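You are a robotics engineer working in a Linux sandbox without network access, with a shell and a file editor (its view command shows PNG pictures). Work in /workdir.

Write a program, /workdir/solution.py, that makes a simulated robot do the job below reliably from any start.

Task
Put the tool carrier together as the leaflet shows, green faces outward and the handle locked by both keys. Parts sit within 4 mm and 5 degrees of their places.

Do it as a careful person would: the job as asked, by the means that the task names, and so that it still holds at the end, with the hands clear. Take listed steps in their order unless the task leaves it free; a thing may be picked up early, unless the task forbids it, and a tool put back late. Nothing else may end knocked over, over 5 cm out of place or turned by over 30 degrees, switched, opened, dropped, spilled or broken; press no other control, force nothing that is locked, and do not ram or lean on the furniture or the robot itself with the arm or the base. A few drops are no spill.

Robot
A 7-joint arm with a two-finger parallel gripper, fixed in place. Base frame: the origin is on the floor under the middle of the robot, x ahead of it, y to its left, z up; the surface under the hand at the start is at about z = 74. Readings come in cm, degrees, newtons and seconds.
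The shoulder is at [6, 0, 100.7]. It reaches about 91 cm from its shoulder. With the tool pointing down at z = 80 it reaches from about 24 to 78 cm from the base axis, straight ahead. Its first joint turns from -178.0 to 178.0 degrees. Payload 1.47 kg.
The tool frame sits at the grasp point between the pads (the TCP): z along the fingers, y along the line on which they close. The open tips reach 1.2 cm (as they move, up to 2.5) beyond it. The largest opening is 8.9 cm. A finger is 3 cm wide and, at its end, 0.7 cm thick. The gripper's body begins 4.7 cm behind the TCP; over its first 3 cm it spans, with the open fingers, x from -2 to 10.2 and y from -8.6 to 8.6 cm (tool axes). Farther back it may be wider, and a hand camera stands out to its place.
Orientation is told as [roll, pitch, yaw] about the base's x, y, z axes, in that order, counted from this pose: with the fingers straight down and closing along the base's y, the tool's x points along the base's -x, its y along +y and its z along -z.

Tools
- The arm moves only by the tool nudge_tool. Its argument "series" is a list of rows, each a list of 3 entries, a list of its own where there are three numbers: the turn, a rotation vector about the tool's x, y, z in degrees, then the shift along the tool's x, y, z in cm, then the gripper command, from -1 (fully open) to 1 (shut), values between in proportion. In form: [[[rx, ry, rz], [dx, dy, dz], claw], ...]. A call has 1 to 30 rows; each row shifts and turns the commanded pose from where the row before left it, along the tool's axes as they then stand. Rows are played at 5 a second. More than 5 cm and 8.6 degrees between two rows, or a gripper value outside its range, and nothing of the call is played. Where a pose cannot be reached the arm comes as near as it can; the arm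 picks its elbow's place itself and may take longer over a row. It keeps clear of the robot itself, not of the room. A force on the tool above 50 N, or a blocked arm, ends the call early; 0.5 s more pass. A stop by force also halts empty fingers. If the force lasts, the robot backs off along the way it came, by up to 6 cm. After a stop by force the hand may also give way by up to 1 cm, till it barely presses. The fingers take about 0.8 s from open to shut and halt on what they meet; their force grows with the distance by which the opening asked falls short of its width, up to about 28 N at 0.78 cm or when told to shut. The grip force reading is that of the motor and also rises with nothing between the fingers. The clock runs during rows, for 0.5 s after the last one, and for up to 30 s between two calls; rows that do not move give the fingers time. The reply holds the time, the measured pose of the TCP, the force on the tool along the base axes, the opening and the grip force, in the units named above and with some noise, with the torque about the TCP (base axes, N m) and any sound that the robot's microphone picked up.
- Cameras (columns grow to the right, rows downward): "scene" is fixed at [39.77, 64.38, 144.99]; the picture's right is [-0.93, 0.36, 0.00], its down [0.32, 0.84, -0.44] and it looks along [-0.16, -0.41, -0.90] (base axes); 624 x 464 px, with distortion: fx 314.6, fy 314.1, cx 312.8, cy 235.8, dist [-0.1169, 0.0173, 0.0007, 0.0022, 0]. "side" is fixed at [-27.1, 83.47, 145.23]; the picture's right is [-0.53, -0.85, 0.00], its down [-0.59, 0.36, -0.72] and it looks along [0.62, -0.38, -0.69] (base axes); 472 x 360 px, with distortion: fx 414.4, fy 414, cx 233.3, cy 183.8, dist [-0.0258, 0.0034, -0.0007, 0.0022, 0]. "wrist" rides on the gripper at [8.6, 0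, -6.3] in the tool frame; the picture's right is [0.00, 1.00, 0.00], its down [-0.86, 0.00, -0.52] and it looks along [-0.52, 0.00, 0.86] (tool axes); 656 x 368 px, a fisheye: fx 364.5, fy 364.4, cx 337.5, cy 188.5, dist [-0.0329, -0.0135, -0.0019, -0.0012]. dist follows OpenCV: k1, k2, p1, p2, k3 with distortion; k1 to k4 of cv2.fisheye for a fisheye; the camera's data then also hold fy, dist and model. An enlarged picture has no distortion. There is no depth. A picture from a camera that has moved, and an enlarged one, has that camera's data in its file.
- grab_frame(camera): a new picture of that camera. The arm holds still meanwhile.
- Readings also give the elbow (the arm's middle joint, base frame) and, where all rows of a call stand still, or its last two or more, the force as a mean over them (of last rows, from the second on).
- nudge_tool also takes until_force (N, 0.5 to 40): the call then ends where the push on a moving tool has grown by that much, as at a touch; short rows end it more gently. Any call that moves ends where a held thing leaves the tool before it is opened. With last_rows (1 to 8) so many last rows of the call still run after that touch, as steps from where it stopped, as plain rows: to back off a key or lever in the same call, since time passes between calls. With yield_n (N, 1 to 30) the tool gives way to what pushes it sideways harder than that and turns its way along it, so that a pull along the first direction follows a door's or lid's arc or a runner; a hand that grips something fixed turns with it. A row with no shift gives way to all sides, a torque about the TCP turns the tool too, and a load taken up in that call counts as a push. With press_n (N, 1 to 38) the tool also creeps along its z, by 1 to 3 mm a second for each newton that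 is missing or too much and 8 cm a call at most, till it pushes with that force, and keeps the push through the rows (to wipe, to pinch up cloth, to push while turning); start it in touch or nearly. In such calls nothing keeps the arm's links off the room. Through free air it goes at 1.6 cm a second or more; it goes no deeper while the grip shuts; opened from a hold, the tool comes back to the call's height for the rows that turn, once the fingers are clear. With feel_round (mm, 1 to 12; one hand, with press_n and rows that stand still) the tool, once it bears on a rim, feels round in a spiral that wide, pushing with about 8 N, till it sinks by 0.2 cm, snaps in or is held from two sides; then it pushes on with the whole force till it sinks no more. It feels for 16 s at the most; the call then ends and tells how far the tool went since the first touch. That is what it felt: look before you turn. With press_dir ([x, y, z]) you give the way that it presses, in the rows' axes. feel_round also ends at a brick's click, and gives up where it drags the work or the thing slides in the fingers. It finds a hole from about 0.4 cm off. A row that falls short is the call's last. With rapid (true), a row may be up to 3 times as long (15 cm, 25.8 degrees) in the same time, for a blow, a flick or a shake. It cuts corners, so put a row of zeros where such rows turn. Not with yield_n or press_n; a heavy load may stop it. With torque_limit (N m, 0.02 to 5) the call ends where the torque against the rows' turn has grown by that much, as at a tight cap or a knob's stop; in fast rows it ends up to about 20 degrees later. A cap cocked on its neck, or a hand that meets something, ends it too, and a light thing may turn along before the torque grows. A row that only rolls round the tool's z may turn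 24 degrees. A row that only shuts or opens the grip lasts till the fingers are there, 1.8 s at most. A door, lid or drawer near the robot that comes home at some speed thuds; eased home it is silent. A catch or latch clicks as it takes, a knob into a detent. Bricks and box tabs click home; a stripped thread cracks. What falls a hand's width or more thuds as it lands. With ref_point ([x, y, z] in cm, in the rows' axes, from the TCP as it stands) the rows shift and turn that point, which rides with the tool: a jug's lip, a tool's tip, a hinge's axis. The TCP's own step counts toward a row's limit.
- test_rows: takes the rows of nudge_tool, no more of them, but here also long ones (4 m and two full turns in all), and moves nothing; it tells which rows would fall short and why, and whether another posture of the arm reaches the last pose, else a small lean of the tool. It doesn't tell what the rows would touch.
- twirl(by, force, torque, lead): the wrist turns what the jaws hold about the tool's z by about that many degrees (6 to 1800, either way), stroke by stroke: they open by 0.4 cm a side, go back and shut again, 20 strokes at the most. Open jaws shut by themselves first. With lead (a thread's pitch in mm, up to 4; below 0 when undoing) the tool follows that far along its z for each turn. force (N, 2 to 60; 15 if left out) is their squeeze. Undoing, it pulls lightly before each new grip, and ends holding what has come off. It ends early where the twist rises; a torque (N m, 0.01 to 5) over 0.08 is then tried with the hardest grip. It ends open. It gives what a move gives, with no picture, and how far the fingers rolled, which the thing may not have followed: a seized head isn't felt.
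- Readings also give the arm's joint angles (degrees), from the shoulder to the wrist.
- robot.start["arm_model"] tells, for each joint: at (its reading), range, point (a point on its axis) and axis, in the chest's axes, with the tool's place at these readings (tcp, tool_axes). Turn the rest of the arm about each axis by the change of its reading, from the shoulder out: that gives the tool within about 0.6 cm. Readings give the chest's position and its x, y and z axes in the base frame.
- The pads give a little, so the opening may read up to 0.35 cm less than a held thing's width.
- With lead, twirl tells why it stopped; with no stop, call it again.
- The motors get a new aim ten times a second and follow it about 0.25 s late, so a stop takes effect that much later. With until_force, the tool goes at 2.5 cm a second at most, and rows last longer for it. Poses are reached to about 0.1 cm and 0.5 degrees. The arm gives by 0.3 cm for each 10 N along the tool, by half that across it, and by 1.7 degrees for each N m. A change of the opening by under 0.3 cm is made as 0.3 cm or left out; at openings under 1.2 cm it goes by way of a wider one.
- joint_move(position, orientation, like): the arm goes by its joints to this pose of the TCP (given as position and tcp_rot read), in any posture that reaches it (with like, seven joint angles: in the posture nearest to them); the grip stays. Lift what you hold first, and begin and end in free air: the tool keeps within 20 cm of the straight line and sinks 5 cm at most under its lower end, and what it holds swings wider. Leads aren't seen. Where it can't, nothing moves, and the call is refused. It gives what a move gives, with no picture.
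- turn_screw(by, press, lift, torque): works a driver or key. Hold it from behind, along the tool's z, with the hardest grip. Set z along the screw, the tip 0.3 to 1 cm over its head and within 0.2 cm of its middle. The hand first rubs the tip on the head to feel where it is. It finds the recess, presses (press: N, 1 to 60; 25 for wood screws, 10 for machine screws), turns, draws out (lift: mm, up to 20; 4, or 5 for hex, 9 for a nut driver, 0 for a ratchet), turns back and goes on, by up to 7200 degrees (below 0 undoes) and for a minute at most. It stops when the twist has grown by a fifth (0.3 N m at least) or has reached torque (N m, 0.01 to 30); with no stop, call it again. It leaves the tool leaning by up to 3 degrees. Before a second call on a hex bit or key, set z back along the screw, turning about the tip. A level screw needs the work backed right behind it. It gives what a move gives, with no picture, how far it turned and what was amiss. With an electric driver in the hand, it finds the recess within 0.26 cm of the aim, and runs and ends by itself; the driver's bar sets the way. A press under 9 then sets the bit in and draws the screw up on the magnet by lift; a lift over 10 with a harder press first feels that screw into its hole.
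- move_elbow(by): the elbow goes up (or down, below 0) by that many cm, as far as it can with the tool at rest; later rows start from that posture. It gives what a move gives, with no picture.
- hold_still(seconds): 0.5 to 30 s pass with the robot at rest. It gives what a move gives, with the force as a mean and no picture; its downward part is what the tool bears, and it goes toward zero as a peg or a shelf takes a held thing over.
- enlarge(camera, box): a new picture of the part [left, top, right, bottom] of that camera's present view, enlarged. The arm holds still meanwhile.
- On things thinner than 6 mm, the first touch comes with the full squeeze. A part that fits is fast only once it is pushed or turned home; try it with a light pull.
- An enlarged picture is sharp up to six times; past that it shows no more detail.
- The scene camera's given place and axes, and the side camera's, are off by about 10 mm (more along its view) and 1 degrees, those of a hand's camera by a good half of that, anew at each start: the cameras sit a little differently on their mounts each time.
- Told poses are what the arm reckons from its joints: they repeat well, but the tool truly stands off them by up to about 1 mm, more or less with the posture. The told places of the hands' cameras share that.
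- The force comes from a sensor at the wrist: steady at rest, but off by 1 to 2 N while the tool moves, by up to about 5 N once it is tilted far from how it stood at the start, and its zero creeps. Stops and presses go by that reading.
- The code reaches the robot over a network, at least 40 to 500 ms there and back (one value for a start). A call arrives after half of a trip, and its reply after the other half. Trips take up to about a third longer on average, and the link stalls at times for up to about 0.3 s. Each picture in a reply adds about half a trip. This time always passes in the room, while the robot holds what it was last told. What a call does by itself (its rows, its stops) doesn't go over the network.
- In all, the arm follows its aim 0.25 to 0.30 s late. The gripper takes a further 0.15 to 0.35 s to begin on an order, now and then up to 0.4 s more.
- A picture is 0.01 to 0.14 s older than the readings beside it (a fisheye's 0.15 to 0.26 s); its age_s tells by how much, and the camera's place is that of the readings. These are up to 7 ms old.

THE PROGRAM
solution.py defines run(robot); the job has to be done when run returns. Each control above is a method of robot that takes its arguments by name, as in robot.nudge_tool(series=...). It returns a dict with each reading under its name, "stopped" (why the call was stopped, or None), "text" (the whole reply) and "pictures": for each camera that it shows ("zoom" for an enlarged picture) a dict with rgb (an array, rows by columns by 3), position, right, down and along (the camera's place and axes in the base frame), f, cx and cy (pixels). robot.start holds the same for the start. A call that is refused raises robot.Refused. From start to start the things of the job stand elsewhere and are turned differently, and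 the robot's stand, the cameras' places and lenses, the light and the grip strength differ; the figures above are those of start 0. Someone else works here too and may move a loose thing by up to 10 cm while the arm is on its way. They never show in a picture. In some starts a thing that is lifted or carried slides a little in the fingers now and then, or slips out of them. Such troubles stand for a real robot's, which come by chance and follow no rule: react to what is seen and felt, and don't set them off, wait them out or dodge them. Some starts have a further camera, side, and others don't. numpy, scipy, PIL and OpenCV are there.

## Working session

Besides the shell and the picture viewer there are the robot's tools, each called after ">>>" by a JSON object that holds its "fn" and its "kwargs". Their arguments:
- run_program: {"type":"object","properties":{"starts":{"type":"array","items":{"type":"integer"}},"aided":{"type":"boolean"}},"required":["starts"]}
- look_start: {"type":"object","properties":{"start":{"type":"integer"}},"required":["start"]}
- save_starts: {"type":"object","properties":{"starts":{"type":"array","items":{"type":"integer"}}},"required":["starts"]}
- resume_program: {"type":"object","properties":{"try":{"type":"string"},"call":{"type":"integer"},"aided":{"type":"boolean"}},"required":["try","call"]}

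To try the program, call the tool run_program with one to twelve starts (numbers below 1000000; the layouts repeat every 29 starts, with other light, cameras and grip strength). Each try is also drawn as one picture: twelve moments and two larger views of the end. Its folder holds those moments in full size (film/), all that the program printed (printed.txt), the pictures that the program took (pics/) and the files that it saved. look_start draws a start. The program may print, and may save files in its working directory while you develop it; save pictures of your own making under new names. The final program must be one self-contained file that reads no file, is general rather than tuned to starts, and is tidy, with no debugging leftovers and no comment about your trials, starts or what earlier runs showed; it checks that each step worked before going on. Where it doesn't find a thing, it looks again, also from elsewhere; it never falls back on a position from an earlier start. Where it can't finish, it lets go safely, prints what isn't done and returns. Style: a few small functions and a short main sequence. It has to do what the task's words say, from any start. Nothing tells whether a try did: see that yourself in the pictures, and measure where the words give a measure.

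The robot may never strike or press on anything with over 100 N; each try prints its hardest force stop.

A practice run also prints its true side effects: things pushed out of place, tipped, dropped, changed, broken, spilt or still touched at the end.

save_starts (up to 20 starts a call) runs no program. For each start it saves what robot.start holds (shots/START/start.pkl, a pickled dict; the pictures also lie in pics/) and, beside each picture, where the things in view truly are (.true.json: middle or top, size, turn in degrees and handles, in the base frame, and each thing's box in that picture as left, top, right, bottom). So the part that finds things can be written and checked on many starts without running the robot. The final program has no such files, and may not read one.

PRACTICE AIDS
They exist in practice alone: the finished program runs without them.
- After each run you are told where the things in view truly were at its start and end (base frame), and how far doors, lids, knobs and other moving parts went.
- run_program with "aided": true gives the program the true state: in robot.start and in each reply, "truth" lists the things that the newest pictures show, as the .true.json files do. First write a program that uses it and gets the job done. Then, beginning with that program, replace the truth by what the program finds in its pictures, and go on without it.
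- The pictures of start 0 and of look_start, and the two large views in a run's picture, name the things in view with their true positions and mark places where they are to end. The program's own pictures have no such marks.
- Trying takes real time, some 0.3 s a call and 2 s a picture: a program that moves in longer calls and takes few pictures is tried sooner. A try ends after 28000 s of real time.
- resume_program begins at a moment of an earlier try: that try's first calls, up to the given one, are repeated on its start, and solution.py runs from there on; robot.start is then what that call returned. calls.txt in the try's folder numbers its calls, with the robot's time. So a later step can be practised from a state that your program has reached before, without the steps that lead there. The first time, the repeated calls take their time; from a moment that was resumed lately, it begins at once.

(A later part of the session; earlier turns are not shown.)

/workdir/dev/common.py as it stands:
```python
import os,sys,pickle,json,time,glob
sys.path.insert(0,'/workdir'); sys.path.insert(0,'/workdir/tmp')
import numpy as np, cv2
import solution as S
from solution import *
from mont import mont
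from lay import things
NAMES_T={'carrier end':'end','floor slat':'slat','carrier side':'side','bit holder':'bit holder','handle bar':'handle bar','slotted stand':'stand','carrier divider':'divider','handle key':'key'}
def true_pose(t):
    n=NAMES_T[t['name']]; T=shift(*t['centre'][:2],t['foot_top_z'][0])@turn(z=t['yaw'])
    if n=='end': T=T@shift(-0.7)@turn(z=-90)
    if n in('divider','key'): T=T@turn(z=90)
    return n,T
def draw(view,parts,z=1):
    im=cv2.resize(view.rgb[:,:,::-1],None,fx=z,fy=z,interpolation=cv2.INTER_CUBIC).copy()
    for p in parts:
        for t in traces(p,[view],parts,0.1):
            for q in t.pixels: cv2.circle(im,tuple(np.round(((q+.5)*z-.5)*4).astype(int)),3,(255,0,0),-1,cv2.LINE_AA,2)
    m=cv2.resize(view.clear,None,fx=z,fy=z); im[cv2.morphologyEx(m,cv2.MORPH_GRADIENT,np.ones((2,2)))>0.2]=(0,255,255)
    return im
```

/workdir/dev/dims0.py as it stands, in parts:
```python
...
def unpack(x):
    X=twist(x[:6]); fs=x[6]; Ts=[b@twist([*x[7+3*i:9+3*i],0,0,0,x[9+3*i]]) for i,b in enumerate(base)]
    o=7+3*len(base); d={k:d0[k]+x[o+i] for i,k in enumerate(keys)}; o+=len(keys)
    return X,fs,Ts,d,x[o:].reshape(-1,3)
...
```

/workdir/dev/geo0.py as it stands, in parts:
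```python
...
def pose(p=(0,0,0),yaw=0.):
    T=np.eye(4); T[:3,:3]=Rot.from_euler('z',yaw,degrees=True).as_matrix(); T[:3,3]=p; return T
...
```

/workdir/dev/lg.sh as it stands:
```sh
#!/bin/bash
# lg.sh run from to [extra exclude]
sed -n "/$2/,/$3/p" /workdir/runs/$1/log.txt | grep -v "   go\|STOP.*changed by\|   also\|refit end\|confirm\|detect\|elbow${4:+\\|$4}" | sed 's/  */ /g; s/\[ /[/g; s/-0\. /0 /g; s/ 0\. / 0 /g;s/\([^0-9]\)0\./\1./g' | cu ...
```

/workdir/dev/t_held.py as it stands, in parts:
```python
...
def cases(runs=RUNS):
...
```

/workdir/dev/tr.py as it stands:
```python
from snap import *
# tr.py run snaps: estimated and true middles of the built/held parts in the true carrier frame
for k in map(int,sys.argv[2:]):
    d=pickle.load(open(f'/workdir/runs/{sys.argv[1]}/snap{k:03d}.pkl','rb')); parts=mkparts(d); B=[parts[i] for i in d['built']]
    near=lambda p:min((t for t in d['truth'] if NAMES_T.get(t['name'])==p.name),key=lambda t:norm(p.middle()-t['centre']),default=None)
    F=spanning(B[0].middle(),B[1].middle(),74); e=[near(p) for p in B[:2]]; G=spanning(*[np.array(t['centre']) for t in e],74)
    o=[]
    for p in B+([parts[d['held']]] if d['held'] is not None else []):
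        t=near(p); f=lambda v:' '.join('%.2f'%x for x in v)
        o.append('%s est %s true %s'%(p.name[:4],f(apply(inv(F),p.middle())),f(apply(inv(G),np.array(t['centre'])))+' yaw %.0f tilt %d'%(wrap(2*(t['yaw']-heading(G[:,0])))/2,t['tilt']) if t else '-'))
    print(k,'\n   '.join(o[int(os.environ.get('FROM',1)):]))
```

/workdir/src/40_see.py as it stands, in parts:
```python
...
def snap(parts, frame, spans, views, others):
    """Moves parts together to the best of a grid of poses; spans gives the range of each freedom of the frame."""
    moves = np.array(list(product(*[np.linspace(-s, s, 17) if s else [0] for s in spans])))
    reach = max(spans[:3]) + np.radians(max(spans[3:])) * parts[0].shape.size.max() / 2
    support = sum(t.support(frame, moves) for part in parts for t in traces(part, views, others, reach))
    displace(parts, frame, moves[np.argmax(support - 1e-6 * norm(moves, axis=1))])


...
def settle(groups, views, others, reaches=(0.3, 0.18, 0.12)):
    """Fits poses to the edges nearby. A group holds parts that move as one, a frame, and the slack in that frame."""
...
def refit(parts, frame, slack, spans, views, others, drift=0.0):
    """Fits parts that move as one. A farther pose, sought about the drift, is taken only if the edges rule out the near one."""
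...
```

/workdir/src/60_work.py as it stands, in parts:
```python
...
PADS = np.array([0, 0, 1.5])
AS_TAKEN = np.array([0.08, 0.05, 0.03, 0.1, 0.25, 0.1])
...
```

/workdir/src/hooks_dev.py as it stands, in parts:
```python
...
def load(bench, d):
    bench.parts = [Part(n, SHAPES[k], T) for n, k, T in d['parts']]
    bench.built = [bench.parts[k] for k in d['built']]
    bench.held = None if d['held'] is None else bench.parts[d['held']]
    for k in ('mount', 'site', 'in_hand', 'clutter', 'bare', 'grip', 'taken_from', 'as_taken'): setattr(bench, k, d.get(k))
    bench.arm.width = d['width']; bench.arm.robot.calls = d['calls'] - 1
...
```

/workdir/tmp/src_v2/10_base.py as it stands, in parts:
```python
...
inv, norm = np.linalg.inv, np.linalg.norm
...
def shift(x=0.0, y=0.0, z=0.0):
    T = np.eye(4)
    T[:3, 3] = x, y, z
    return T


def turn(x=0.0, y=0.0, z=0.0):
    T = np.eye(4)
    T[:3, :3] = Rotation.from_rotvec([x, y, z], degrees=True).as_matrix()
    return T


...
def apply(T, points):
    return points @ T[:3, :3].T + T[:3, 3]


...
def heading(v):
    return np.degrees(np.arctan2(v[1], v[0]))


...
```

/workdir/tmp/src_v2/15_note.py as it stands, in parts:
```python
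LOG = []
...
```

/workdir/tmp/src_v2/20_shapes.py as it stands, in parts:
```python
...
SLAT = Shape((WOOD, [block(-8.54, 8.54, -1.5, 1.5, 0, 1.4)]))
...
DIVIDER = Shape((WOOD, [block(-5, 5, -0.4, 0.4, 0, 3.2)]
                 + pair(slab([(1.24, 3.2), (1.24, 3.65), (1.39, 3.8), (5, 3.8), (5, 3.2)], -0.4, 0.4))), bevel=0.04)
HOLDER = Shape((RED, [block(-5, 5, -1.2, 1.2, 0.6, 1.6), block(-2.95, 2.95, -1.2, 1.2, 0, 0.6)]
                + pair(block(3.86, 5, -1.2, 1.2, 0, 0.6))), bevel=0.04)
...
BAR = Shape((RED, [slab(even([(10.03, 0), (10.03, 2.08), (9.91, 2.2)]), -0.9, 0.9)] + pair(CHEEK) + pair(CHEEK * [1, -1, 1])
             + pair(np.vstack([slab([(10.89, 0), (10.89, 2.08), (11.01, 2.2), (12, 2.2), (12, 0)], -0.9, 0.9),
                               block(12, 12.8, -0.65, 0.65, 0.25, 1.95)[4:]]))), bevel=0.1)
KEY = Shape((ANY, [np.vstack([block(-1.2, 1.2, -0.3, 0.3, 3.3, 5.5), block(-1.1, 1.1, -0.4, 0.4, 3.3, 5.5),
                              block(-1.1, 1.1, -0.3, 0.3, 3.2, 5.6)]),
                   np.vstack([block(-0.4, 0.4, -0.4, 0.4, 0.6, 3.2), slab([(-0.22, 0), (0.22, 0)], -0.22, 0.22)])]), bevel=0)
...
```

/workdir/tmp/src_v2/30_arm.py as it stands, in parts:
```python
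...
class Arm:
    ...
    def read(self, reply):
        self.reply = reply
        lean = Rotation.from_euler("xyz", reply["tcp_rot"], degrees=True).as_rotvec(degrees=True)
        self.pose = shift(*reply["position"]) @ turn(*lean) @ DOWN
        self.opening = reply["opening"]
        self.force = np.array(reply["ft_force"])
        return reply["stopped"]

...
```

```bash
cd /workdir; dev/lg.sh 027_start8 "== state 10" "TROUBLE" "refit" | head -42; dev/lg.sh 027_start10 "== state 10" "TROUBLE" "refit" | head -36
```

```text
== state 10 call 294 time 685.90 cpu 63
pick handle bar 11.66 [-13.57 0 2.97] 55.00 2.70 0 [95.21 68.12 76.99 -54.33 -44.68 -32.07]
 sight handle bar .88 [-.04 -.03 0 . 0 -.14] #44
 grip 1.79 [-1.8 .8 -.1]
 measure .54 [-.07 -.09 -.01 0 .04 -.05] carrier [.02 .03 0 0 0 .12] #45
 truth handle bar [-.03 -.05 -.41] tilt 2 z [-.78 -.05]
 bar 23.67 21.40 False 0
 slide 1.70 [.01 0 -.06] force 1.39 [.1 -1.4 .4] [-.04, -.09, -.17]
 measure .45 [.05 -.1 0 0 -.02 -.05] carrier [.94 .03 .02 0 0 .03] #46
 truth handle bar [-.07 -.04 -.46] tilt 2 z [-.79 -.13]
 bar 22.40 21.40 True 1
 slide 1.70 [-.09 -.02 -.04] force 2.08 [.1 -2.1 .4] [-.04, -.1, -.17]
 measure .53 [-.06 -.05 -.01 0 .04 -.04] carrier [1.04 .03 0 0 0 -.62] #47
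 truth handle bar [-.01 0 -.53] tilt 2 z [-1. -.07]
 bar 22.54 21.40 True 2
 slide 1.70 [-.01 0 .03] force 2.45 [.5 -2.4 .6] [-.06, -.06, -.12]
 measure .52 [-.07 -.06 -.01 0 .06 -.03] carrier [1.12 .07 0 . 0 .08] #48
 truth handle bar [.01 -.02 -.62] tilt 3 z [-1.19 -.05]
 bar 22.53 21.40 True 3
 slide 1.70 [-.1 -.02 -.01] force 2.55 [.5 -2.5 .3] [.0, -.06, -.13]
 measure .49 [-.07 -.06 -.01 0 .05 -.03] carrier [1.11 .07 0 0 . .25] #49
 truth handle bar [.02 -.05 -.66] tilt 3 z [-1.32 -.09]
 bar 22.53 21.40 True 4
 slide 1.70 [.08 .02 .08] force 1.77 [.5 -1.7 .4] [-.07, -.07, -.15]
 measure .46 [.05 -.07 0 0 -.01 -.03] carrier [1.12 -.03 0 0 0 .14] #50
 truth handle bar [-.13 -.03 -.76] tilt 3 z [-1.44 -.09]
 bar 22.39 21.40 True 5
 slide 1.70 [.03 .01 .03] force 2.47 [.6 -2.4 .6] [-.07, -.09, -.18]
 measure .43 [.06 -.06 0 0 0 -.01] carrier [.98 .02 .01 0 . .52] #51
 truth handle bar [-.2 0 -.77] tilt 4 z [-1.55 .01]
 bar 22.39 21.40 True 6
 slide 1.70 [-.03 -.01 0 ] force 2.91 [.8 -2.8 .5] [-.03, -.08, -.19]
 measure .43 [.07 -.07 0 0 -.01 -.02] carrier [.91 -.01 0 0 0 .1 ] #52
 truth handle bar [-.17 0 -.83] tilt 4 z [-1.72 -.03]
 bar 22.31 21.40 True 7
 slide 1.70 [-.11 -.02 .05] force 3.09 [.3 -3.1 1.2] [-.03, -.11, -.18]
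 measure .50 [-.08 -.04 -.01 0 .05 -.01] carrier [.92 .03 0 0 0 .09] #53
 truth handle bar [-.06 .01 -.94] tilt 4 z [-1.83 .05]
 bar 22.44 21.40 True 8
 slide 1.70 [-.12 -.03 .04] force 2.96 [.6 -2.9 .7] [-.03, -.09, -.17]
 measure .48 [-.07 -.06 0 0 .03 -.02] carrier [1.1 .04 0 0 0 -.49] #54
 truth handle bar [-.02 0 -.94] tilt 4 z [-1.93 .05]
== state 10 call 295 time 703.80 cpu 64
pick handle bar .85 [-13.57 0 2.97] 55.00 2.70 0 [42.14 54.61 77.01 -29.68 -27.23 -47.79]
 sight handle bar .87 [-.12 .02 0 . 0 0 ] #44
 grip 1.81 [.1 .1 .4]
 measure .41 [. .02 0 0 . 0 ] carrier [. -.01 0 . 0 . ] #45
 truth handle bar [-.35 -.18 -2.68] tilt 13 z [-5.48 .11]
 bar 23.56 21.40 False 0
 slide 1.70 [-.03 .03 .03] force 2.33 [-1.6 -1.7 .6] [-.08, .02, -.06]
 measure .36 [-.01 .05 0 0 .01 .04] carrier [.55 -.02 .01 0 . -.29] #46
 truth handle bar [-.38 -.13 -2.81] tilt 13 z [-5.61 .08]
 bar 22.11 21.40 True 1
 slide 1.70 [.06 -.07 .05] force 2.83 [-2. -2. .9] [-.03, -.03, -.05]
 measure .36 [.01 .02 0 0 0 .02] carrier [.64 -.03 .01 0 . -.26] #47
 truth handle bar [-.46 -.16 -2.92] tilt 14 z [-5.89 .06]
 bar 22.02 21.40 True 2
 slide 1.70 [-.02 .02 .08] force 1.97 [-1.2 -1.6 .6] [-.04, .02, -.01]
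 measure .36 [-.02 .04 0 0 .02 .03] carrier [.62 .03 .01 0 . -.26] #48
 truth handle bar [-.49 -.2 -3.05] tilt 15 z [-6.22 .13]
 bar 21.99 21.40 True 3
 slide 1.69 [.08 -.09 .1 ] force 2.55 [-1.9 -1.7 .9] [-.02, -.02, -.01]
 measure .33 [0 .02 0 0 .02 .03] carrier [.56 -.05 0 . 0 -.16] #49
 truth handle bar [-.52 -.18 -3.11] tilt 15 z [-6.4 .08]
 bar 21.95 21.40 True 4
 slide 1.65 [-.02 .02 -.1 ] force 2.47 [-1.6 -1.9 .6] [-.06, .02, -.04]
 measure .35 [-.03 .05 0 0 .02 .04] carrier [.54 .01 0 . 0 -.18] #50
 truth handle bar [-.45 -.17 -3.23] tilt 15 z [-6.47 .01]
 bar 21.91 21.40 True 5
 slide 1.61 [.01 -.01 -.1 ] force 2.54 [-1.8 -1.8 .7] [-.06, .01, -.04]
 measure .34 [-.01 .02 0 0 .01 .03] carrier [.6 -.06 0 . 0 -.15] #51
 truth handle bar [-.54 -.15 -3.36] tilt 16 z [-6.7 -.02]
 bar 21.86 21.40 True 6
 slide 1.56 [.06 -.06 -.1 ] force 2.83 [-2. -2. 1.] [.0, -.03, -.01]
 measure .29 [. .03 0 0 .01 .03] carrier [.44 0 0 0 . -.11] #52
 truth handle bar [-.55 -.11 -3.47] tilt 16 z [-7.03 .09]
 bar 21.80 21.40 True 7
 slide 1.50 [.03 -.03 -.07] force 2.47 [-1.7 -1.8 .8] [-.1, .03, -.07]
```

```bash
cd /workdir; c(){ sed 's/  */ /g; s/\[ /[/g; s/-0\. /0 /g; s/ 0\. / 0 /g;s/\([^0-9]\)0\./\1./g' | cut -c1-170; }; grep -B7 "TROUBLE" runs/027_start4/log.txt | grep -v "refit\|also" | c; echo; tail -32 runs/027_start13/log.txt | grep -v "refit\|detect" | c; tail -5 runs/027_start13/calls.txt; cat runs/027_start13/printed.txt
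```

```text
pick slat .15 [4.18 0 3.04] -11.00 5.00 0 [8.51 31.02 77.01 -25.17 4.68 9.96]
 sight slat .86 [.02 .06 0 0 0 .03] #9
 go [-.03 0 .03 -.02 .1 -.12] [-.2 -.2 -.3] 
 go [.01 -.02 .05 -.02 .1 -.12] [-.2 -.2 -.3] 
 grip 3.00 [-.1 0 -.3]
 STOP 97 stopped in row 5: the held thing left the tool; the commanded pose is now the measured one
 go [. 0 .02 0 0 0 ] [. -.2 -.3] stopped in row 5: the held thing left the tool; the commande
TROUBLE 2 the slat slipped out of the fingers
--
pick slat .61 [4.18 0 3.49] -11.00 5.00 0 [-11.67 29.27 77.44 5.05 -.97 10.95]
 sight slat .86 [.02 .08 0 . 0 0 ] #15
 go [-.01 -.03 0 .14 -.01 .17] [.3 -.3 0 ] 
 go [.02 -.02 .01 .14 -.01 .17] [. -.2 0 ] 
 grip 3.00 [.1 -.1 .1]
 STOP 168 stopped in row 5: the held thing left the tool; the commanded pose is now the measured one
 go [-.02 .08 .05 0 .1 0 ] [.4 -.1 -.4] stopped in row 5: the held thing left the tool; the commande
TROUBLE 3 the slat slipped out of the fingers
--
 grip 2.41 [.9 -.5 -.2]
 go [.01 -.03 .02 0 0 . ] [.7 -.7 -.5] 
 STOP 369 stopped in row 12: the held thing left the tool; the commanded pose is now the measured on
 SOUND 369 tion: [.0, -.01, 100.7]
chest axes: [[1.0, -.0001, .0], [.0001, 1.0, .0], [.0, .0, 1.0]]
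heard: thud
stopped in row 12: the held thing left the tool; the commanded pose is now the measured one
TROUBLE 9 the bit holder slipped out of the fingers
--
 go [.11 .02 -.69 -.02 .18 .1 ] [.1 -.3 1.3] stopped in row 4: the force on the tool changed by as much a
 lower [. .02 .7 0 .18 -.1 ] [.1 -.3 1.3]
 wriggle [-.04 .07 .69 .1 .28 -.22] [-.2 .2 6.2]
 STOP 457 stopped in row 4: the force on the tool changed by as much as was asked; the commanded pos
 go [.14 .04 -.69 -.13 .18 .19] [.5 -.1 1.2] stopped in row 4: the force on the tool changed by as much a
 lower [-.02 .04 .7 .1 .18 -.22] [.5 -.1 1.2]
 go [.01 .02 0 -.3 .4 0 ] [.8 -.6 -.5] 
TROUBLE 9 the bit holder did not go in

 confirm slat .88
 confirm handle bar .88
 confirm bit holder .80
mount [-.45 .36 -.38 .27 .07 -.1 ] 14
== state 0 call 84 time 199.20 cpu 38
site 2.59 8.91 [52.09 -19.38] 57.20 0
site 3.11 10.52 [51.52 -16.75] 69.79 1
site 3.73 9.70 [55.54 6.79] 87.80 1
site 3.75 11.82 [57.49 1.05] 91.17 1
ends [((8.9), (.0)), ((9.7), (.0)), ((10.5), (.0))]
pick end .00 [. 0 13.53] .00 3.40 0 [22.14 52.15 87.54 146.88 -.03 .02]
 sight end .84 [.03 -.03 0 .01 0 -.14] #2
 go [.02 .05 .03 .26 -.1 -.01] [.1 -.1 -.4] 
 go [.01 .01 .05 .26 -.1 -.01] [.1 .2 -.2] 
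 grip 1.40 [.2 .3 -.1]
 go [-.01 .01 -.02 0 0 0 ] [-.2 .3 -1.4] 
 measure .87 [.03 .01 -.01 -.09 -.1 .03] carrier #3
 truth carrier end [.01 0 -.02] tilt 0 z [-.01 -.02]
 go [-.08 .04 .03 .01 0 .07] [-.4 -.1 -1.1] 
 go [.01 -.03 -.05 .01 0 .07] [-.2 .3 -1.1] 
 STOP 96 stopped in row 8: the force on the tool changed by as much as was asked; the commanded pos
 go [-.03 -.02 -.13 .01 .1 .07] [-.1 .2 -.2] stopped in row 8: the force on the tool changed by as much a
 lower [0 .02 .13 .01 -.1 -.07] [-.1 .2 -.2]
 go [-.02 0 . 0 0 0 ] [.1 0 -.2] 
 go [-.08 .02 -.04 0 .1 0 ] [-.2 .2 -.2] 
 elbow [-60.7, -15.2, 27.3, 132.1, 37.6, 46.5, -68.0]
 inspect end .83 moved [.06 .05 .02 .03 0 -.18] off [. 0 . 0 0 -.] #4
== state 1 call 104 time 251.10 cpu 45
pick end .00 [. 0 13.53] .00 3.40 0 [-18.23 56.31 87.53 123.16 -.01 .01]
 sight end .83 [0 -.02 0 0 0 .05] #5
108 261.1 s nudge_tool
109 262.4 s nudge_tool
110 264.0 s nudge_tool
111 267.4 s nudge_tool
112 267.8 s enlarge
Step 1: the slat slipped out of the fingers.
```

View /workdir/runs/027_start4/film.png

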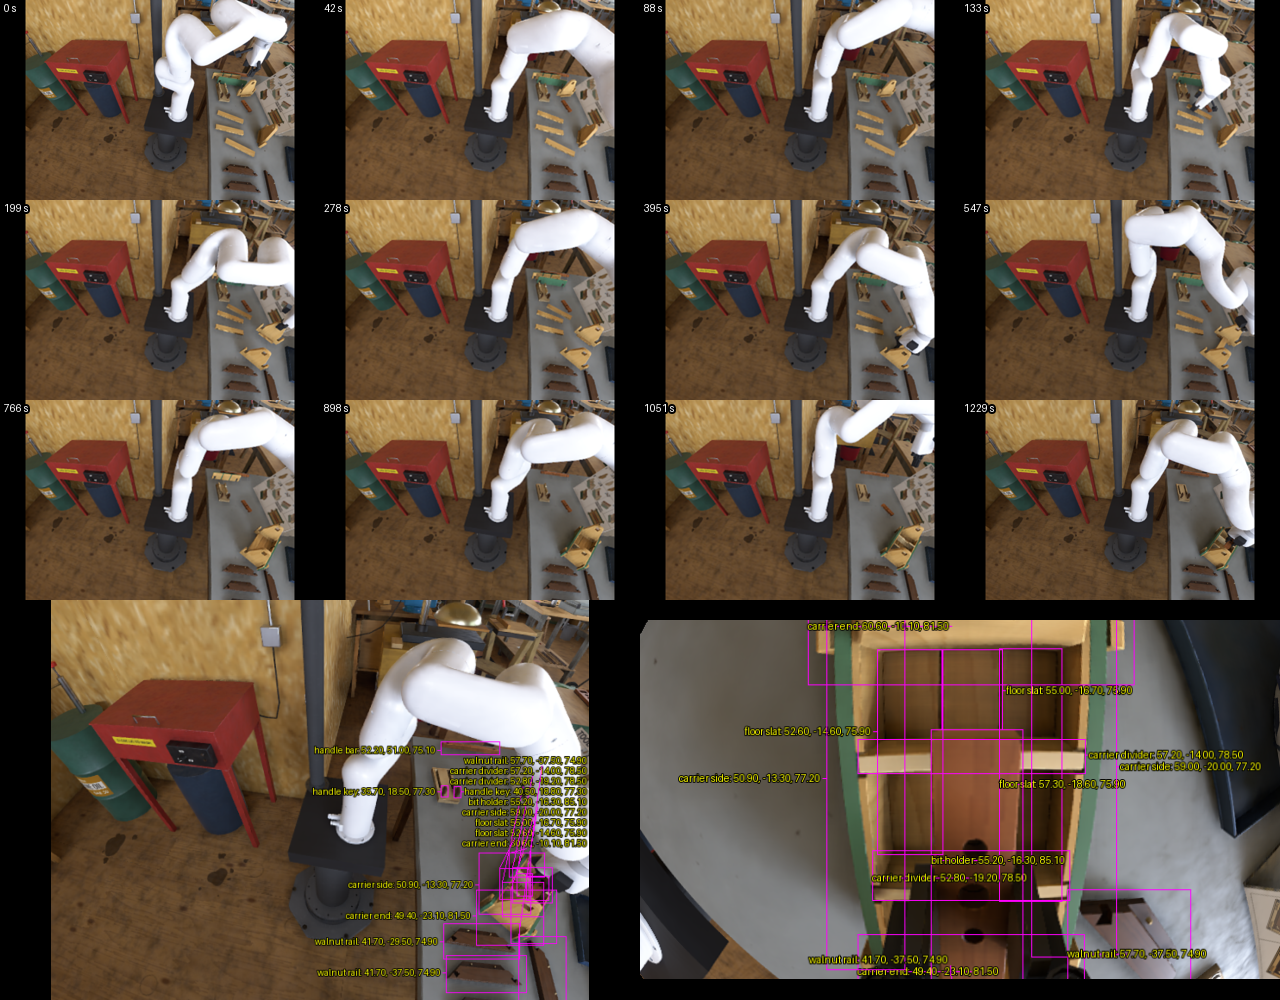

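```bash
cd /workdir; dmesg 2>/dev/null | tail -8 | cut -c1-200; free -m; ls -la runs/027_start13 | tail -22 | cut -c24-; cd dev; python3 - <<'E'
from snap import *
import re
L=open('/workdir/runs/027_start4/log.txt').read().split('\n')
ks=[int(l.split('#')[1]) for l in L if 'sight bit holder' in l]; print(ks)
for k in ks:
    d=pickle.load(open('/workdir/runs/027_start4/snap%03d.pkl'%k,'rb')); print([t for t in d['truth'] if t['name']=='bit holder'])
os.system('python3 snap.py 027_start4 %d %d %d'%(ks[0],ks[1],ks[1]+1))
E
```

```text
               total        used        free      shared  buff/cache   available
Mem:            3984         365        3307          13         537        3619
Swap:              0           0           0

nt    4096 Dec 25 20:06 .
nt    4096 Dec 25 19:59 ..
nt    2311 Jan  1  1970 calls.txt
nt    4096 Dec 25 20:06 film
nt 1609493 Jan  1  1970 film.png
nt    3761 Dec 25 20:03 log.txt
nt    4096 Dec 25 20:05 pics
nt      45 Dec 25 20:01 printed.txt
nt  207457 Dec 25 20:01 snap001.pkl
nt  223423 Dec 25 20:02 snap002.pkl
nt  220564 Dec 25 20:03 snap003.pkl
nt  460200 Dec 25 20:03 snap004.pkl
nt  220653 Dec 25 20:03 snap005.pkl
nt   75399 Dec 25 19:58 solution.py
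nt  996294 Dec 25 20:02 state0.pkl
nt  996462 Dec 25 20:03 state1.pkl
nt  982559 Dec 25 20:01 stateT1.pkl
nt 3707536 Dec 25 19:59 tour1.pkl
nt 3715039 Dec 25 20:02 tour2.pkl
[42, 44]
[{'name': 'bit holder', 'centre': [54.1, 14.9, 74.8], 'size': [10.0, 2.4, 1.6], 'yaw': -69.0, 'tilt': 0, 'foot_top_z': [74.0, 75.6]}]
[{'name': 'bit holder', 'centre': [54.1, 11.5, 74.8], 'size': [10.0, 2.4, 1.6], 'yaw': -56.0, 'tilt': 0, 'foot_top_z': [74.0, 75.6]}]
```

View /workdir/tmp/m.png

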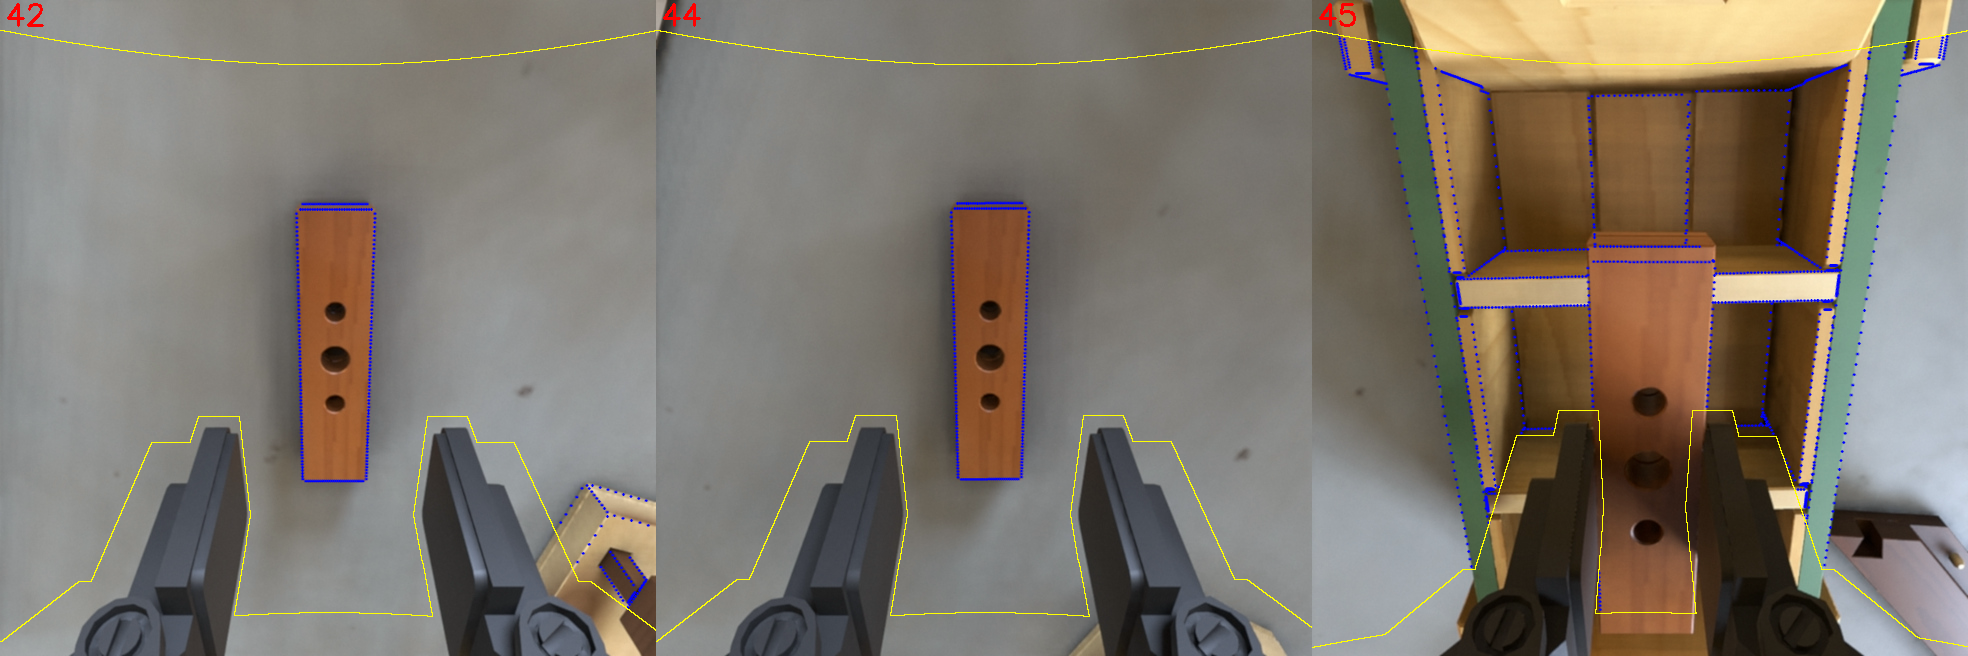

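```bash
cd /workdir/dev; python3 - <<'E'
from t_held import *
for run,k,d,parts,p,tool,e,h in cases([r for r in sorted(os.listdir('../runs')) if r[:3]=='027']):
    if max(abs(e[0]),abs(e[2]),abs(h))>0.24 and p.shape is not BAR: print(run,k,p.name,e.round(2),round(h,2), 'pads',apply(inv(p.pose)@tool,PADS).round(1))
E
cd ..; for r in runs/027*; do echo $r $(grep -c "  grip" $r/log.txt) $(grep -m1 -A1 "measure.*" $r/log.txt >/dev/null; sed -n '/pick handle bar/,$p' $r/log.txt | grep -m1 "truth handle" | cut -c20-); done; dev/lg.sh 027_start1 "== state 2" "TROUBLE" | head; dev/lg.sh 027_start1 "== state 5" "TROUBLE" refit| head -30
```

```text
027_start1 14 slat [ 0.09 -0.02 -0.45] 1.3 pads [4.5 0.  1.5]
027_start1 15 slat [ 0.1  -0.02 -0.55] 1.3 pads [4.5 0.  1.5]
027_start10 9 end [-0.25  0.09  0.05] -0.0 pads [-0.   0.  12.1]
027_start10 12 slat [0.25 0.09 0.02] 0.02 pads [-4.4  0.   1.6]
027_start10 13 slat [ 0.31  0.16 -0.05] 0.07 pads [-4.4  0.   1.6]
027_start10 16 slat [ 0.28  0.17 -0.04] -0.06 pads [-4.4  0.   2. ]
027_start10 37 divider [ 0.31 -0.01 -0.02] -0.04 pads [-2.4 -0.   3.2]
027_start10 38 divider [ 0.25 -0.04  0.05] 0.06 pads [-2.4 -0.   3.2]
027_start4 18 slat [ 0.06  0.07 -0.2 ] 0.69 pads [4.4 0.  2.1]
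027_start4 19 slat [ 0.06  0.09 -0.18] 0.5 pads [4.4 0.  2.1]
027_start4 35 divider [ 0.09 -0.06 -0.06] 0.38 pads [-2.4 -0.   3.3]
027_start4 36 divider [ 0.12  0.04 -0.08] 0.38 pads [-2.4  0.   3.3]
runs/027_start1 10
runs/027_start10 16 [-0.35 -0.18 -2.68] tilt 13 z [-5.48 0.11]
runs/027_start11 14 [-0.03 0.08 0.03] tilt 0 z [-0.04 -0. ]
runs/027_start13 2
runs/027_start4 15
runs/027_start6 15 [-0.02 -0.02 -0.12] tilt 1 z [-0.2 -0.04]
runs/027_start7 16 [-0. -0.05 -0.07] tilt 0 z [-0.06 -0.08]
runs/027_start8 17 [-0.03 -0.05 -0.41] tilt 2 z [-0.78 -0.05]
== state 2 call 105 time 234.30 cpu 38
true_end [-.11 -.07 .02 -.23 0 -.03]
pick slat .11 [-4.18 0 3.04] -11.00 5.00 0 [-23.63 62.2 77.04 -73.62 10.55 3.1 ]
 sight slat .86 [-.19 -.01 0 0 0 -.28] #11
 grip .00 [-.1 -.1 .1]
TROUBLE 2 the slat is not in the fingers
== state 2 call 195 time 446.70 cpu 50
true_end [-.11 -.08 .03 -.28 .01 -.04]
pick slat .42 [4.18 0 3.04] -11.00 5.00 0 [38.18 39.55 77.06 43.73 -7.6 7.95]
 sight slat .86 [.03 -.02 0 . 0 .02] #13
== state 5 call 262 time 588.60 cpu 53
push_slats -4.63 4.56
true_end [-.13 -.38 .02 -.25 .01 -.17]
 grip 1.40 [-.1 0 .3]
 inspect slat .79 moved [-.11 .07 0 -.01 .01 .44] off [.15 .01 0 -.01 .01 .14] #25
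true_end [.04 .07 .01 -.12 0 .06]
pick side .18 [. 0 6.13] .00 3.20 0 [31.53 57.5 80.2 -28.67 -.01 -.01]
 sight side .90 [.01 .03 0 . 0 -.06] #26
 grip 1.20 [-.1 .2 0 ]
 measure .82 [. .09 0 -.01 -.05 -.02] carrier [.03 .04 .02 0 -.02 0 ] #27
 truth carrier side [-.09 -.06 -.07] tilt 0 z [-.05 .02]
 lower [. .04 -.04 .19 .07 -.05] [-.2 -.3 -.9]
 measure .82 [. .11 0 -.01 -.01 -.03] carrier [.03 .06 -.01 0 0 -.19] #28
 truth carrier side [-.04 -.13 -.02] tilt 0 z [-.1 -.04]
 lower [.03 -.04 2.66 .19 .01 .13] [-.7 .1 .1]
 wriggle [.07 -.05 2.66 .39 -.09 .23] [-.8 0 4.4]
 lower [.05 0 2.67 .39 .01 .23] [-.5 .3 1.4]
 wriggle [.05 .09 2.64 .99 .01 .32] [-2.8 1.8 5.2]
 lower [.03 .14 2.65 .99 .01 .32] [-.3 .2 1.4]
 measure .83 [. .09 0 -.01 -.04 -.03] carrier [-.03 0 .07 .01 -.01 .39] #29
 truth carrier side [-.1 -.05 -.12] tilt 0 z [-.09 -.04]
 lower [. 0 -.04 .19 -.12 .04] [-.3 .2 -.7]
 measure .83 [. .08 0 -.01 -.01 -.03] carrier [0 -.04 .05 0 -.01 .02] #30
 truth carrier side [-.11 -.07 -.08] tilt 0 z [-.06 -.1 ]
 lower [.03 .01 2.85 .19 -.1 .02] [-.7 .2 -.6]
 wriggle [. -.1 2.72 .29 -.5 -.07] [.1 -1.3 -.8]
 lower [.04 .02 2.54 .39 -.1 .02] [-.3 -.5 .3]
 wriggle [.04 .12 2.51 .79 -.4 .03] [-1.4 .5 3.2]
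 lower [.02 .14 2.51 1.09 -.3 .12] [-2.3 1.2 1.3]
 inspect side .65 moved [.02 .12 1.57 .21 -.21 .03] off [.04 .21 1.57 .21 -.21 .04] #31
```

```bash
cd /workdir/dev; FROM=0 python3 tr.py 027_start1 28;  dev=1; cd ..; dev/lg.sh 027_start4 "== state 9 call 4" "lower" ; dev/lg.sh 027_start11 "== state 10" "TROUBLE" refit | grep -v truth | head -40; cd dev; python3 snap.py 027_start1 11 25 28
```

```text
28 end est -8.56 0.00 7.55 true -8.60 0.00 7.50 yaw -0 tilt 0
   end est 8.56 0.00 7.56 true 8.60 0.00 7.50 yaw -0 tilt 0
   slat est 0.19 0.05 1.95 true -0.03 0.04 1.90 yaw -0 tilt 0
   slat est 0.08 -3.19 1.95 true -0.01 -3.22 1.90 yaw -1 tilt 0
   slat est 0.16 3.06 1.95 true 0.01 3.08 1.90 yaw -0 tilt 0
   side est -0.01 -5.25 7.52 true -0.02 -5.27 7.50 yaw -0 tilt 0
== state 9 call 412 time 1102.50 cpu 67
pick bit holder .01 [.94 0 3. ] 10.00 4.40 0 [14.62 49.25 76.99 -71.11 -9.46 -3.24]
 sight bit holder .88 [.06 .08 0 0 0 .24] #44
 grip 2.41 [.6 -.5 -.2]
 measure .66 [.1 -.02 0 0 -.03 0 ] carrier [. .01 -.03 -.01 0 .03] #45
 truth bit holder [-.27 .06 -.01] tilt 0 z [.01 -.02]
 lower [-.06 .04 .01 -.2 -.13 -.04] [.9 -.4 -.6]
== state 10 call 292 time 755.80 cpu 56
pick handle bar 2.29 [-13.13 0 3.18] 40.00 3.80 0 [100.39 60.57 77.17 -57.09 -33.58 -21.74]
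 sight handle bar .82 [-.07 0 0 . 0 -.04] #43
 grip 1.80 [1.2 1. 1.6]
 measure .85 [.09 -.07 .01 0 -.06 0 ] carrier [0 0 0 0 . .] #44
 bar 23.45 21.40 False 0
 slide 1.70 [.07 .06 .08] force 1.81 [-.8 1.7 .5] [-.14, -.03, -.03]
 measure .85 [.05 -.08 0 0 0 -.02] carrier [0 0 0 0 . .] #45
 bar 21.47 19.50 False 0
 slide 1.97 [. 0 .] force -.19 [.3 0 .1] [-.14, -.05, -.07]
 measure .85 [.04 -.08 0 0 -.02 .02] carrier [-2.08 .01 0 . 0 1.56] #46
 bar 21.55 19.50 False 0
 slide 2.05 [. 0 .] force -.22 [1. .6 .1] [-.13, -.01, .06]
 measure .83 [.05 -.02 .01 -.01 -.04 .07] carrier [.04 0 0 0 . .02] #47
 bar 19.49 15.00 False 0
 slide 4.49 [. 0 .] force -.09 [.8 .6 .3] [-.16, -.03, .03]
 measure .81 [.06 -.04 .01 -.01 -.06 .06] carrier [-.04 -.07 0 -.01 0 -1.34] #48
 bar 15.06 10.00 False 0
 slide 5.06 [. 0 .] force -.40 [.5 -.1 .1] [-.19, -.06, -.08]
 measure .78 [.06 -.09 .01 0 -.05 .01] carrier [-.01 .07 .01 -.01 0 -.39] #49
 bar 10.00 4.60 False 0
 slide 5.40 [. 0 .] force -.11 [.4 .2 .2] [-.18, -.05, -.07]
 measure .79 [.05 -.09 .01 0 -.04 -.01] carrier [.02 0 -.03 0 .03 -.26] #50
 bar 4.67 2.80 False 0
 slide 1.87 [.02 .02 .1 ] force 1.94 [-1. 1.7 -.3] [-.19, -.08, -.05]
 measure .72 [.04 -.11 0 . .05 -.04] carrier [-.48 .03 .1 0 -.07 -.06] #51
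 bar 3.30 2.80 True 1
 slide 1.60 [-.01 -.01 .03] force 1.42 [-.9 1.1 -1.3] [-.16, -.05, -.08]
 measure .75 [.02 -.09 0 . .04 -.04] carrier [-.53 .01 -.06 .01 .03 .01] #52
 bar 3.30 2.80 True 2
 slide 1.60 [. 0 .02] force .89 [-.2 1. -.8] [-.23, -.09, -.05]
 measure .70 [.02 -.08 0 . .05 -.03] carrier [-.67 .04 .06 0 -.05 -.12] #53
 bar 3.45 2.80 False 2
 slide .65 [-.04 -.04 -.02] force 1.64 [-1. 1.3 -1.1] [-.11, -.02, -.08]
 measure .69 [.06 -.09 0 . .04 -.03] carrier [-.46 .03 .02 0 -.03 .09] #54
 bar 3.30 2.80 True 3
 slide 1.60 [-.01 -.01 .1 ] force 1.05 [-.2 1.2 -1. ] [-.23, -.1, -.04]
 measure .77 [.02 -.09 .01 0 .02 -.04] carrier [-.45 .09 .08 -.01 -.05 .28] #55
 bar 3.28 2.80 True 4
 slide 1.58 [.06 .05 .04] force 2.52 [-1.3 2.2 -.1] [-.24, -.1, -.05]
```

View /workdir/tmp/m.png

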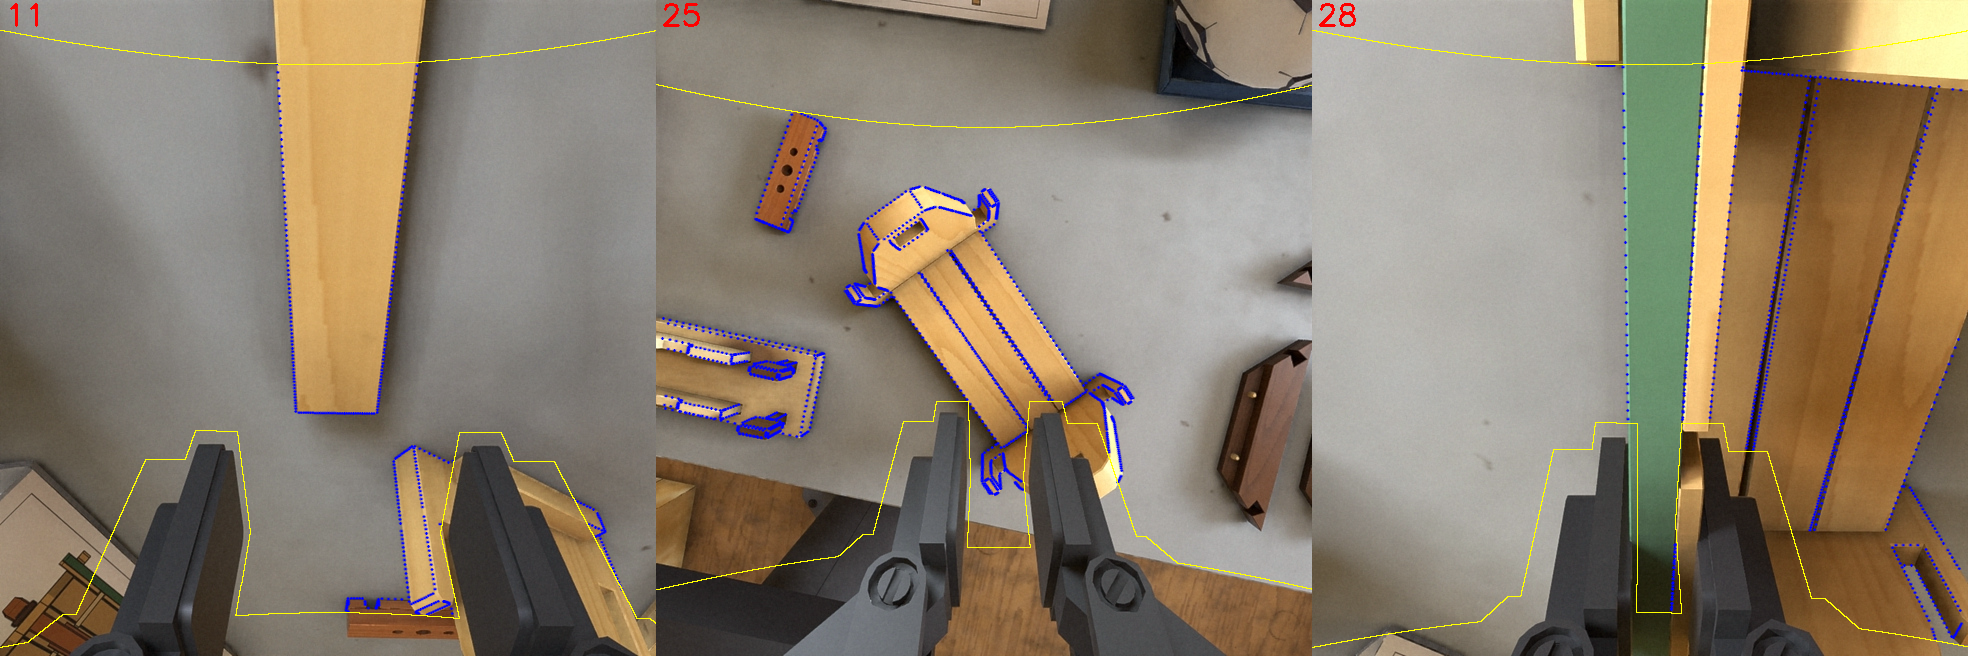

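```bash
cd /workdir/dev; cat > t_ref2.py <<'E'
from t_held import *
def err(p,ref):
    low=p.shape.corners[p.shape.corners[:,2]<0.01]
    return abs((apply(p.pose,low)-apply(ref,low))@ref[:3,:3]).max(0)
R=collections.defaultdict(list)
runs=[r for r in sorted(os.listdir('../runs')) if r[:3]=='027']
for run,k,d,parts,p,tool,e,h in cases(runs):
    if p.shape not in (DIVIDER,KEY,HOLDER,SLAT) or max(abs(e[2]),abs(h))>0.2 or (p.shape is SLAT and k%4): continue
    v=unpack(d,d['mount']); pads=shift(*apply(tool,PADS))@turn(z=heading(p.pose[:,0])); nom=p.pose
    settle([([p],pads,AS_TAKEN)],[v],parts); ref=p.pose
    for sx in (0,0.5):
      for dx,dz,pt in ((0,0,0),(0,0.4,1),(0,0,4),(0,0,-4),(0.3,0,0),(-0.3,0,0)):
        p.pose=pads@shift(dx,0,dz)@turn(y=pt)@inv(pads)@nom
        refit([p],pads,AS_TAKEN,[sx,0,0.6,0,8,0],[v],parts,-0.4)
        R[p.name,dx,dz,pt].append(np.r_[sx,err(p,ref)[[0,2]],'TAKEN' in S.LOG[-1]])
        if not (dx or dz or pt) and 'TAKEN' in S.LOG[-1]: print(run,k,sx,S.LOG[-1])
for k,v in sorted(R.items()):
    v=np.array(v); print(k,*['| n %d taken %.1f x50 %.2f x90 %.2f z90 %.2f'%(len(w),w[:,3].mean(),np.median(w[:,1]),np.percentile(w[:,1],90),np.percentile(w[:,2],90)) for w in (v[v[:,0]==0],v[v[:,0]>0])])
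E
python3 t_ref2.py
```

```text
('bit holder', -0.3, 0, 0) | n 12 taken 0.2 x50 0.14 x90 0.30 z90 0.96 | n 12 taken 0.3 x50 0.11 x90 0.31 z90 0.80
('bit holder', 0, 0, -4) | n 12 taken 0.0 x50 0.06 x90 0.08 z90 0.39 | n 12 taken 0.1 x50 0.05 x90 0.08 z90 0.39
('bit holder', 0, 0, 0) | n 12 taken 0.0 x50 0.00 x90 0.00 z90 0.00 | n 12 taken 0.0 x50 0.00 x90 0.00 z90 0.00
('bit holder', 0, 0, 4) | n 12 taken 0.2 x50 0.08 x90 0.10 z90 0.40 | n 12 taken 0.1 x50 0.08 x90 0.10 z90 0.41
('bit holder', 0, 0.4, 1) | n 12 taken 0.2 x50 0.05 x90 0.09 z90 0.51 | n 12 taken 0.3 x50 0.05 x90 0.08 z90 0.55
('bit holder', 0.3, 0, 0) | n 12 taken 0.0 x50 0.20 x90 0.30 z90 0.01 | n 12 taken 0.2 x50 0.20 x90 0.29 z90 0.12
('divider', -0.3, 0, 0) | n 22 taken 0.0 x50 0.21 x90 0.25 z90 0.01 | n 22 taken 0.6 x50 0.08 x90 0.19 z90 0.32
('divider', 0, 0, -4) | n 22 taken 0.2 x50 0.12 x90 0.16 z90 0.52 | n 22 taken 0.4 x50 0.12 x90 0.16 z90 0.52
('divider', 0, 0, 0) | n 22 taken 0.0 x50 0.00 x90 0.00 z90 0.00 | n 22 taken 0.0 x50 0.00 x90 0.00 z90 0.00
('divider', 0, 0, 4) | n 22 taken 0.4 x50 0.10 x90 0.16 z90 0.50 | n 22 taken 0.4 x50 0.10 x90 0.16 z90 0.50
('divider', 0, 0.4, 1) | n 22 taken 0.2 x50 0.12 x90 0.14 z90 0.44 | n 22 taken 0.3 x50 0.12 x90 0.14 z90 0.44
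('divider', 0.3, 0, 0) | n 22 taken 0.2 x50 0.13 x90 0.27 z90 0.59 | n 22 taken 0.4 x50 0.05 x90 0.15 z90 0.35
('key', -0.3, 0, 0) | n 8 taken 0.0 x50 0.08 x90 0.28 z90 0.03 | n 8 taken 0.0 x50 0.08 x90 0.28 z90 0.03
('key', 0, 0, -4) | n 8 taken 1.0 x50 0.04 x90 0.09 z90 0.06 | n 8 taken 0.9 x50 0.08 x90 0.28 z90 0.22
('key', 0, 0, 0) | n 8 taken 0.0 x50 0.00 x90 0.00 z90 0.00 | n 8 taken 0.0 x50 0.00 x90 0.00 z90 0.00
('key', 0, 0, 4) | n 8 taken 0.2 x50 0.27 x90 0.37 z90 0.04 | n 8 taken 0.0 x50 0.31 x90 0.39 z90 0.04
('key', 0, 0.4, 1) | n 8 taken 0.5 x50 0.13 x90 0.27 z90 0.39 | n 8 taken 0.4 x50 0.22 x90 0.27 z90 0.39
('key', 0.3, 0, 0) | n 8 taken 0.4 x50 0.08 x90 0.14 z90 0.19 | n 8 taken 0.4 x50 0.08 x90 0.21 z90 0.13
('slat', -0.3, 0, 0) | n 14 taken 0.1 x50 0.17 x90 0.27 z90 0.12 | n 14 taken 0.1 x50 0.17 x90 0.17 z90 0.06
('slat', 0, 0, -4) | n 14 taken 0.6 x50 0.05 x90 0.19 z90 0.87 | n 14 taken 0.7 x50 0.19 x90 0.43 z90 0.87
('slat', 0, 0, 0) | n 14 taken 0.0 x50 0.00 x90 0.00 z90 0.00 | n 14 taken 0.0 x50 0.00 x90 0.00 z90 0.00
('slat', 0, 0, 4) | n 14 taken 0.8 x50 0.03 x90 0.16 z90 0.86 | n 14 taken 0.9 x50 0.34 x90 0.48 z90 0.65
('slat', 0, 0.4, 1) | n 14 taken 0.8 x50 0.03 x90 0.08 z90 0.63 | n 14 taken 0.8 x50 0.19 x90 0.56 z90 0.63
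('slat', 0.3, 0, 0) | n 14 taken 0.2 x50 0.17 x90 0.31 z90 0.17 | n 14 taken 0.2 x50 0.17 x90 0.27 z90 0.08
```

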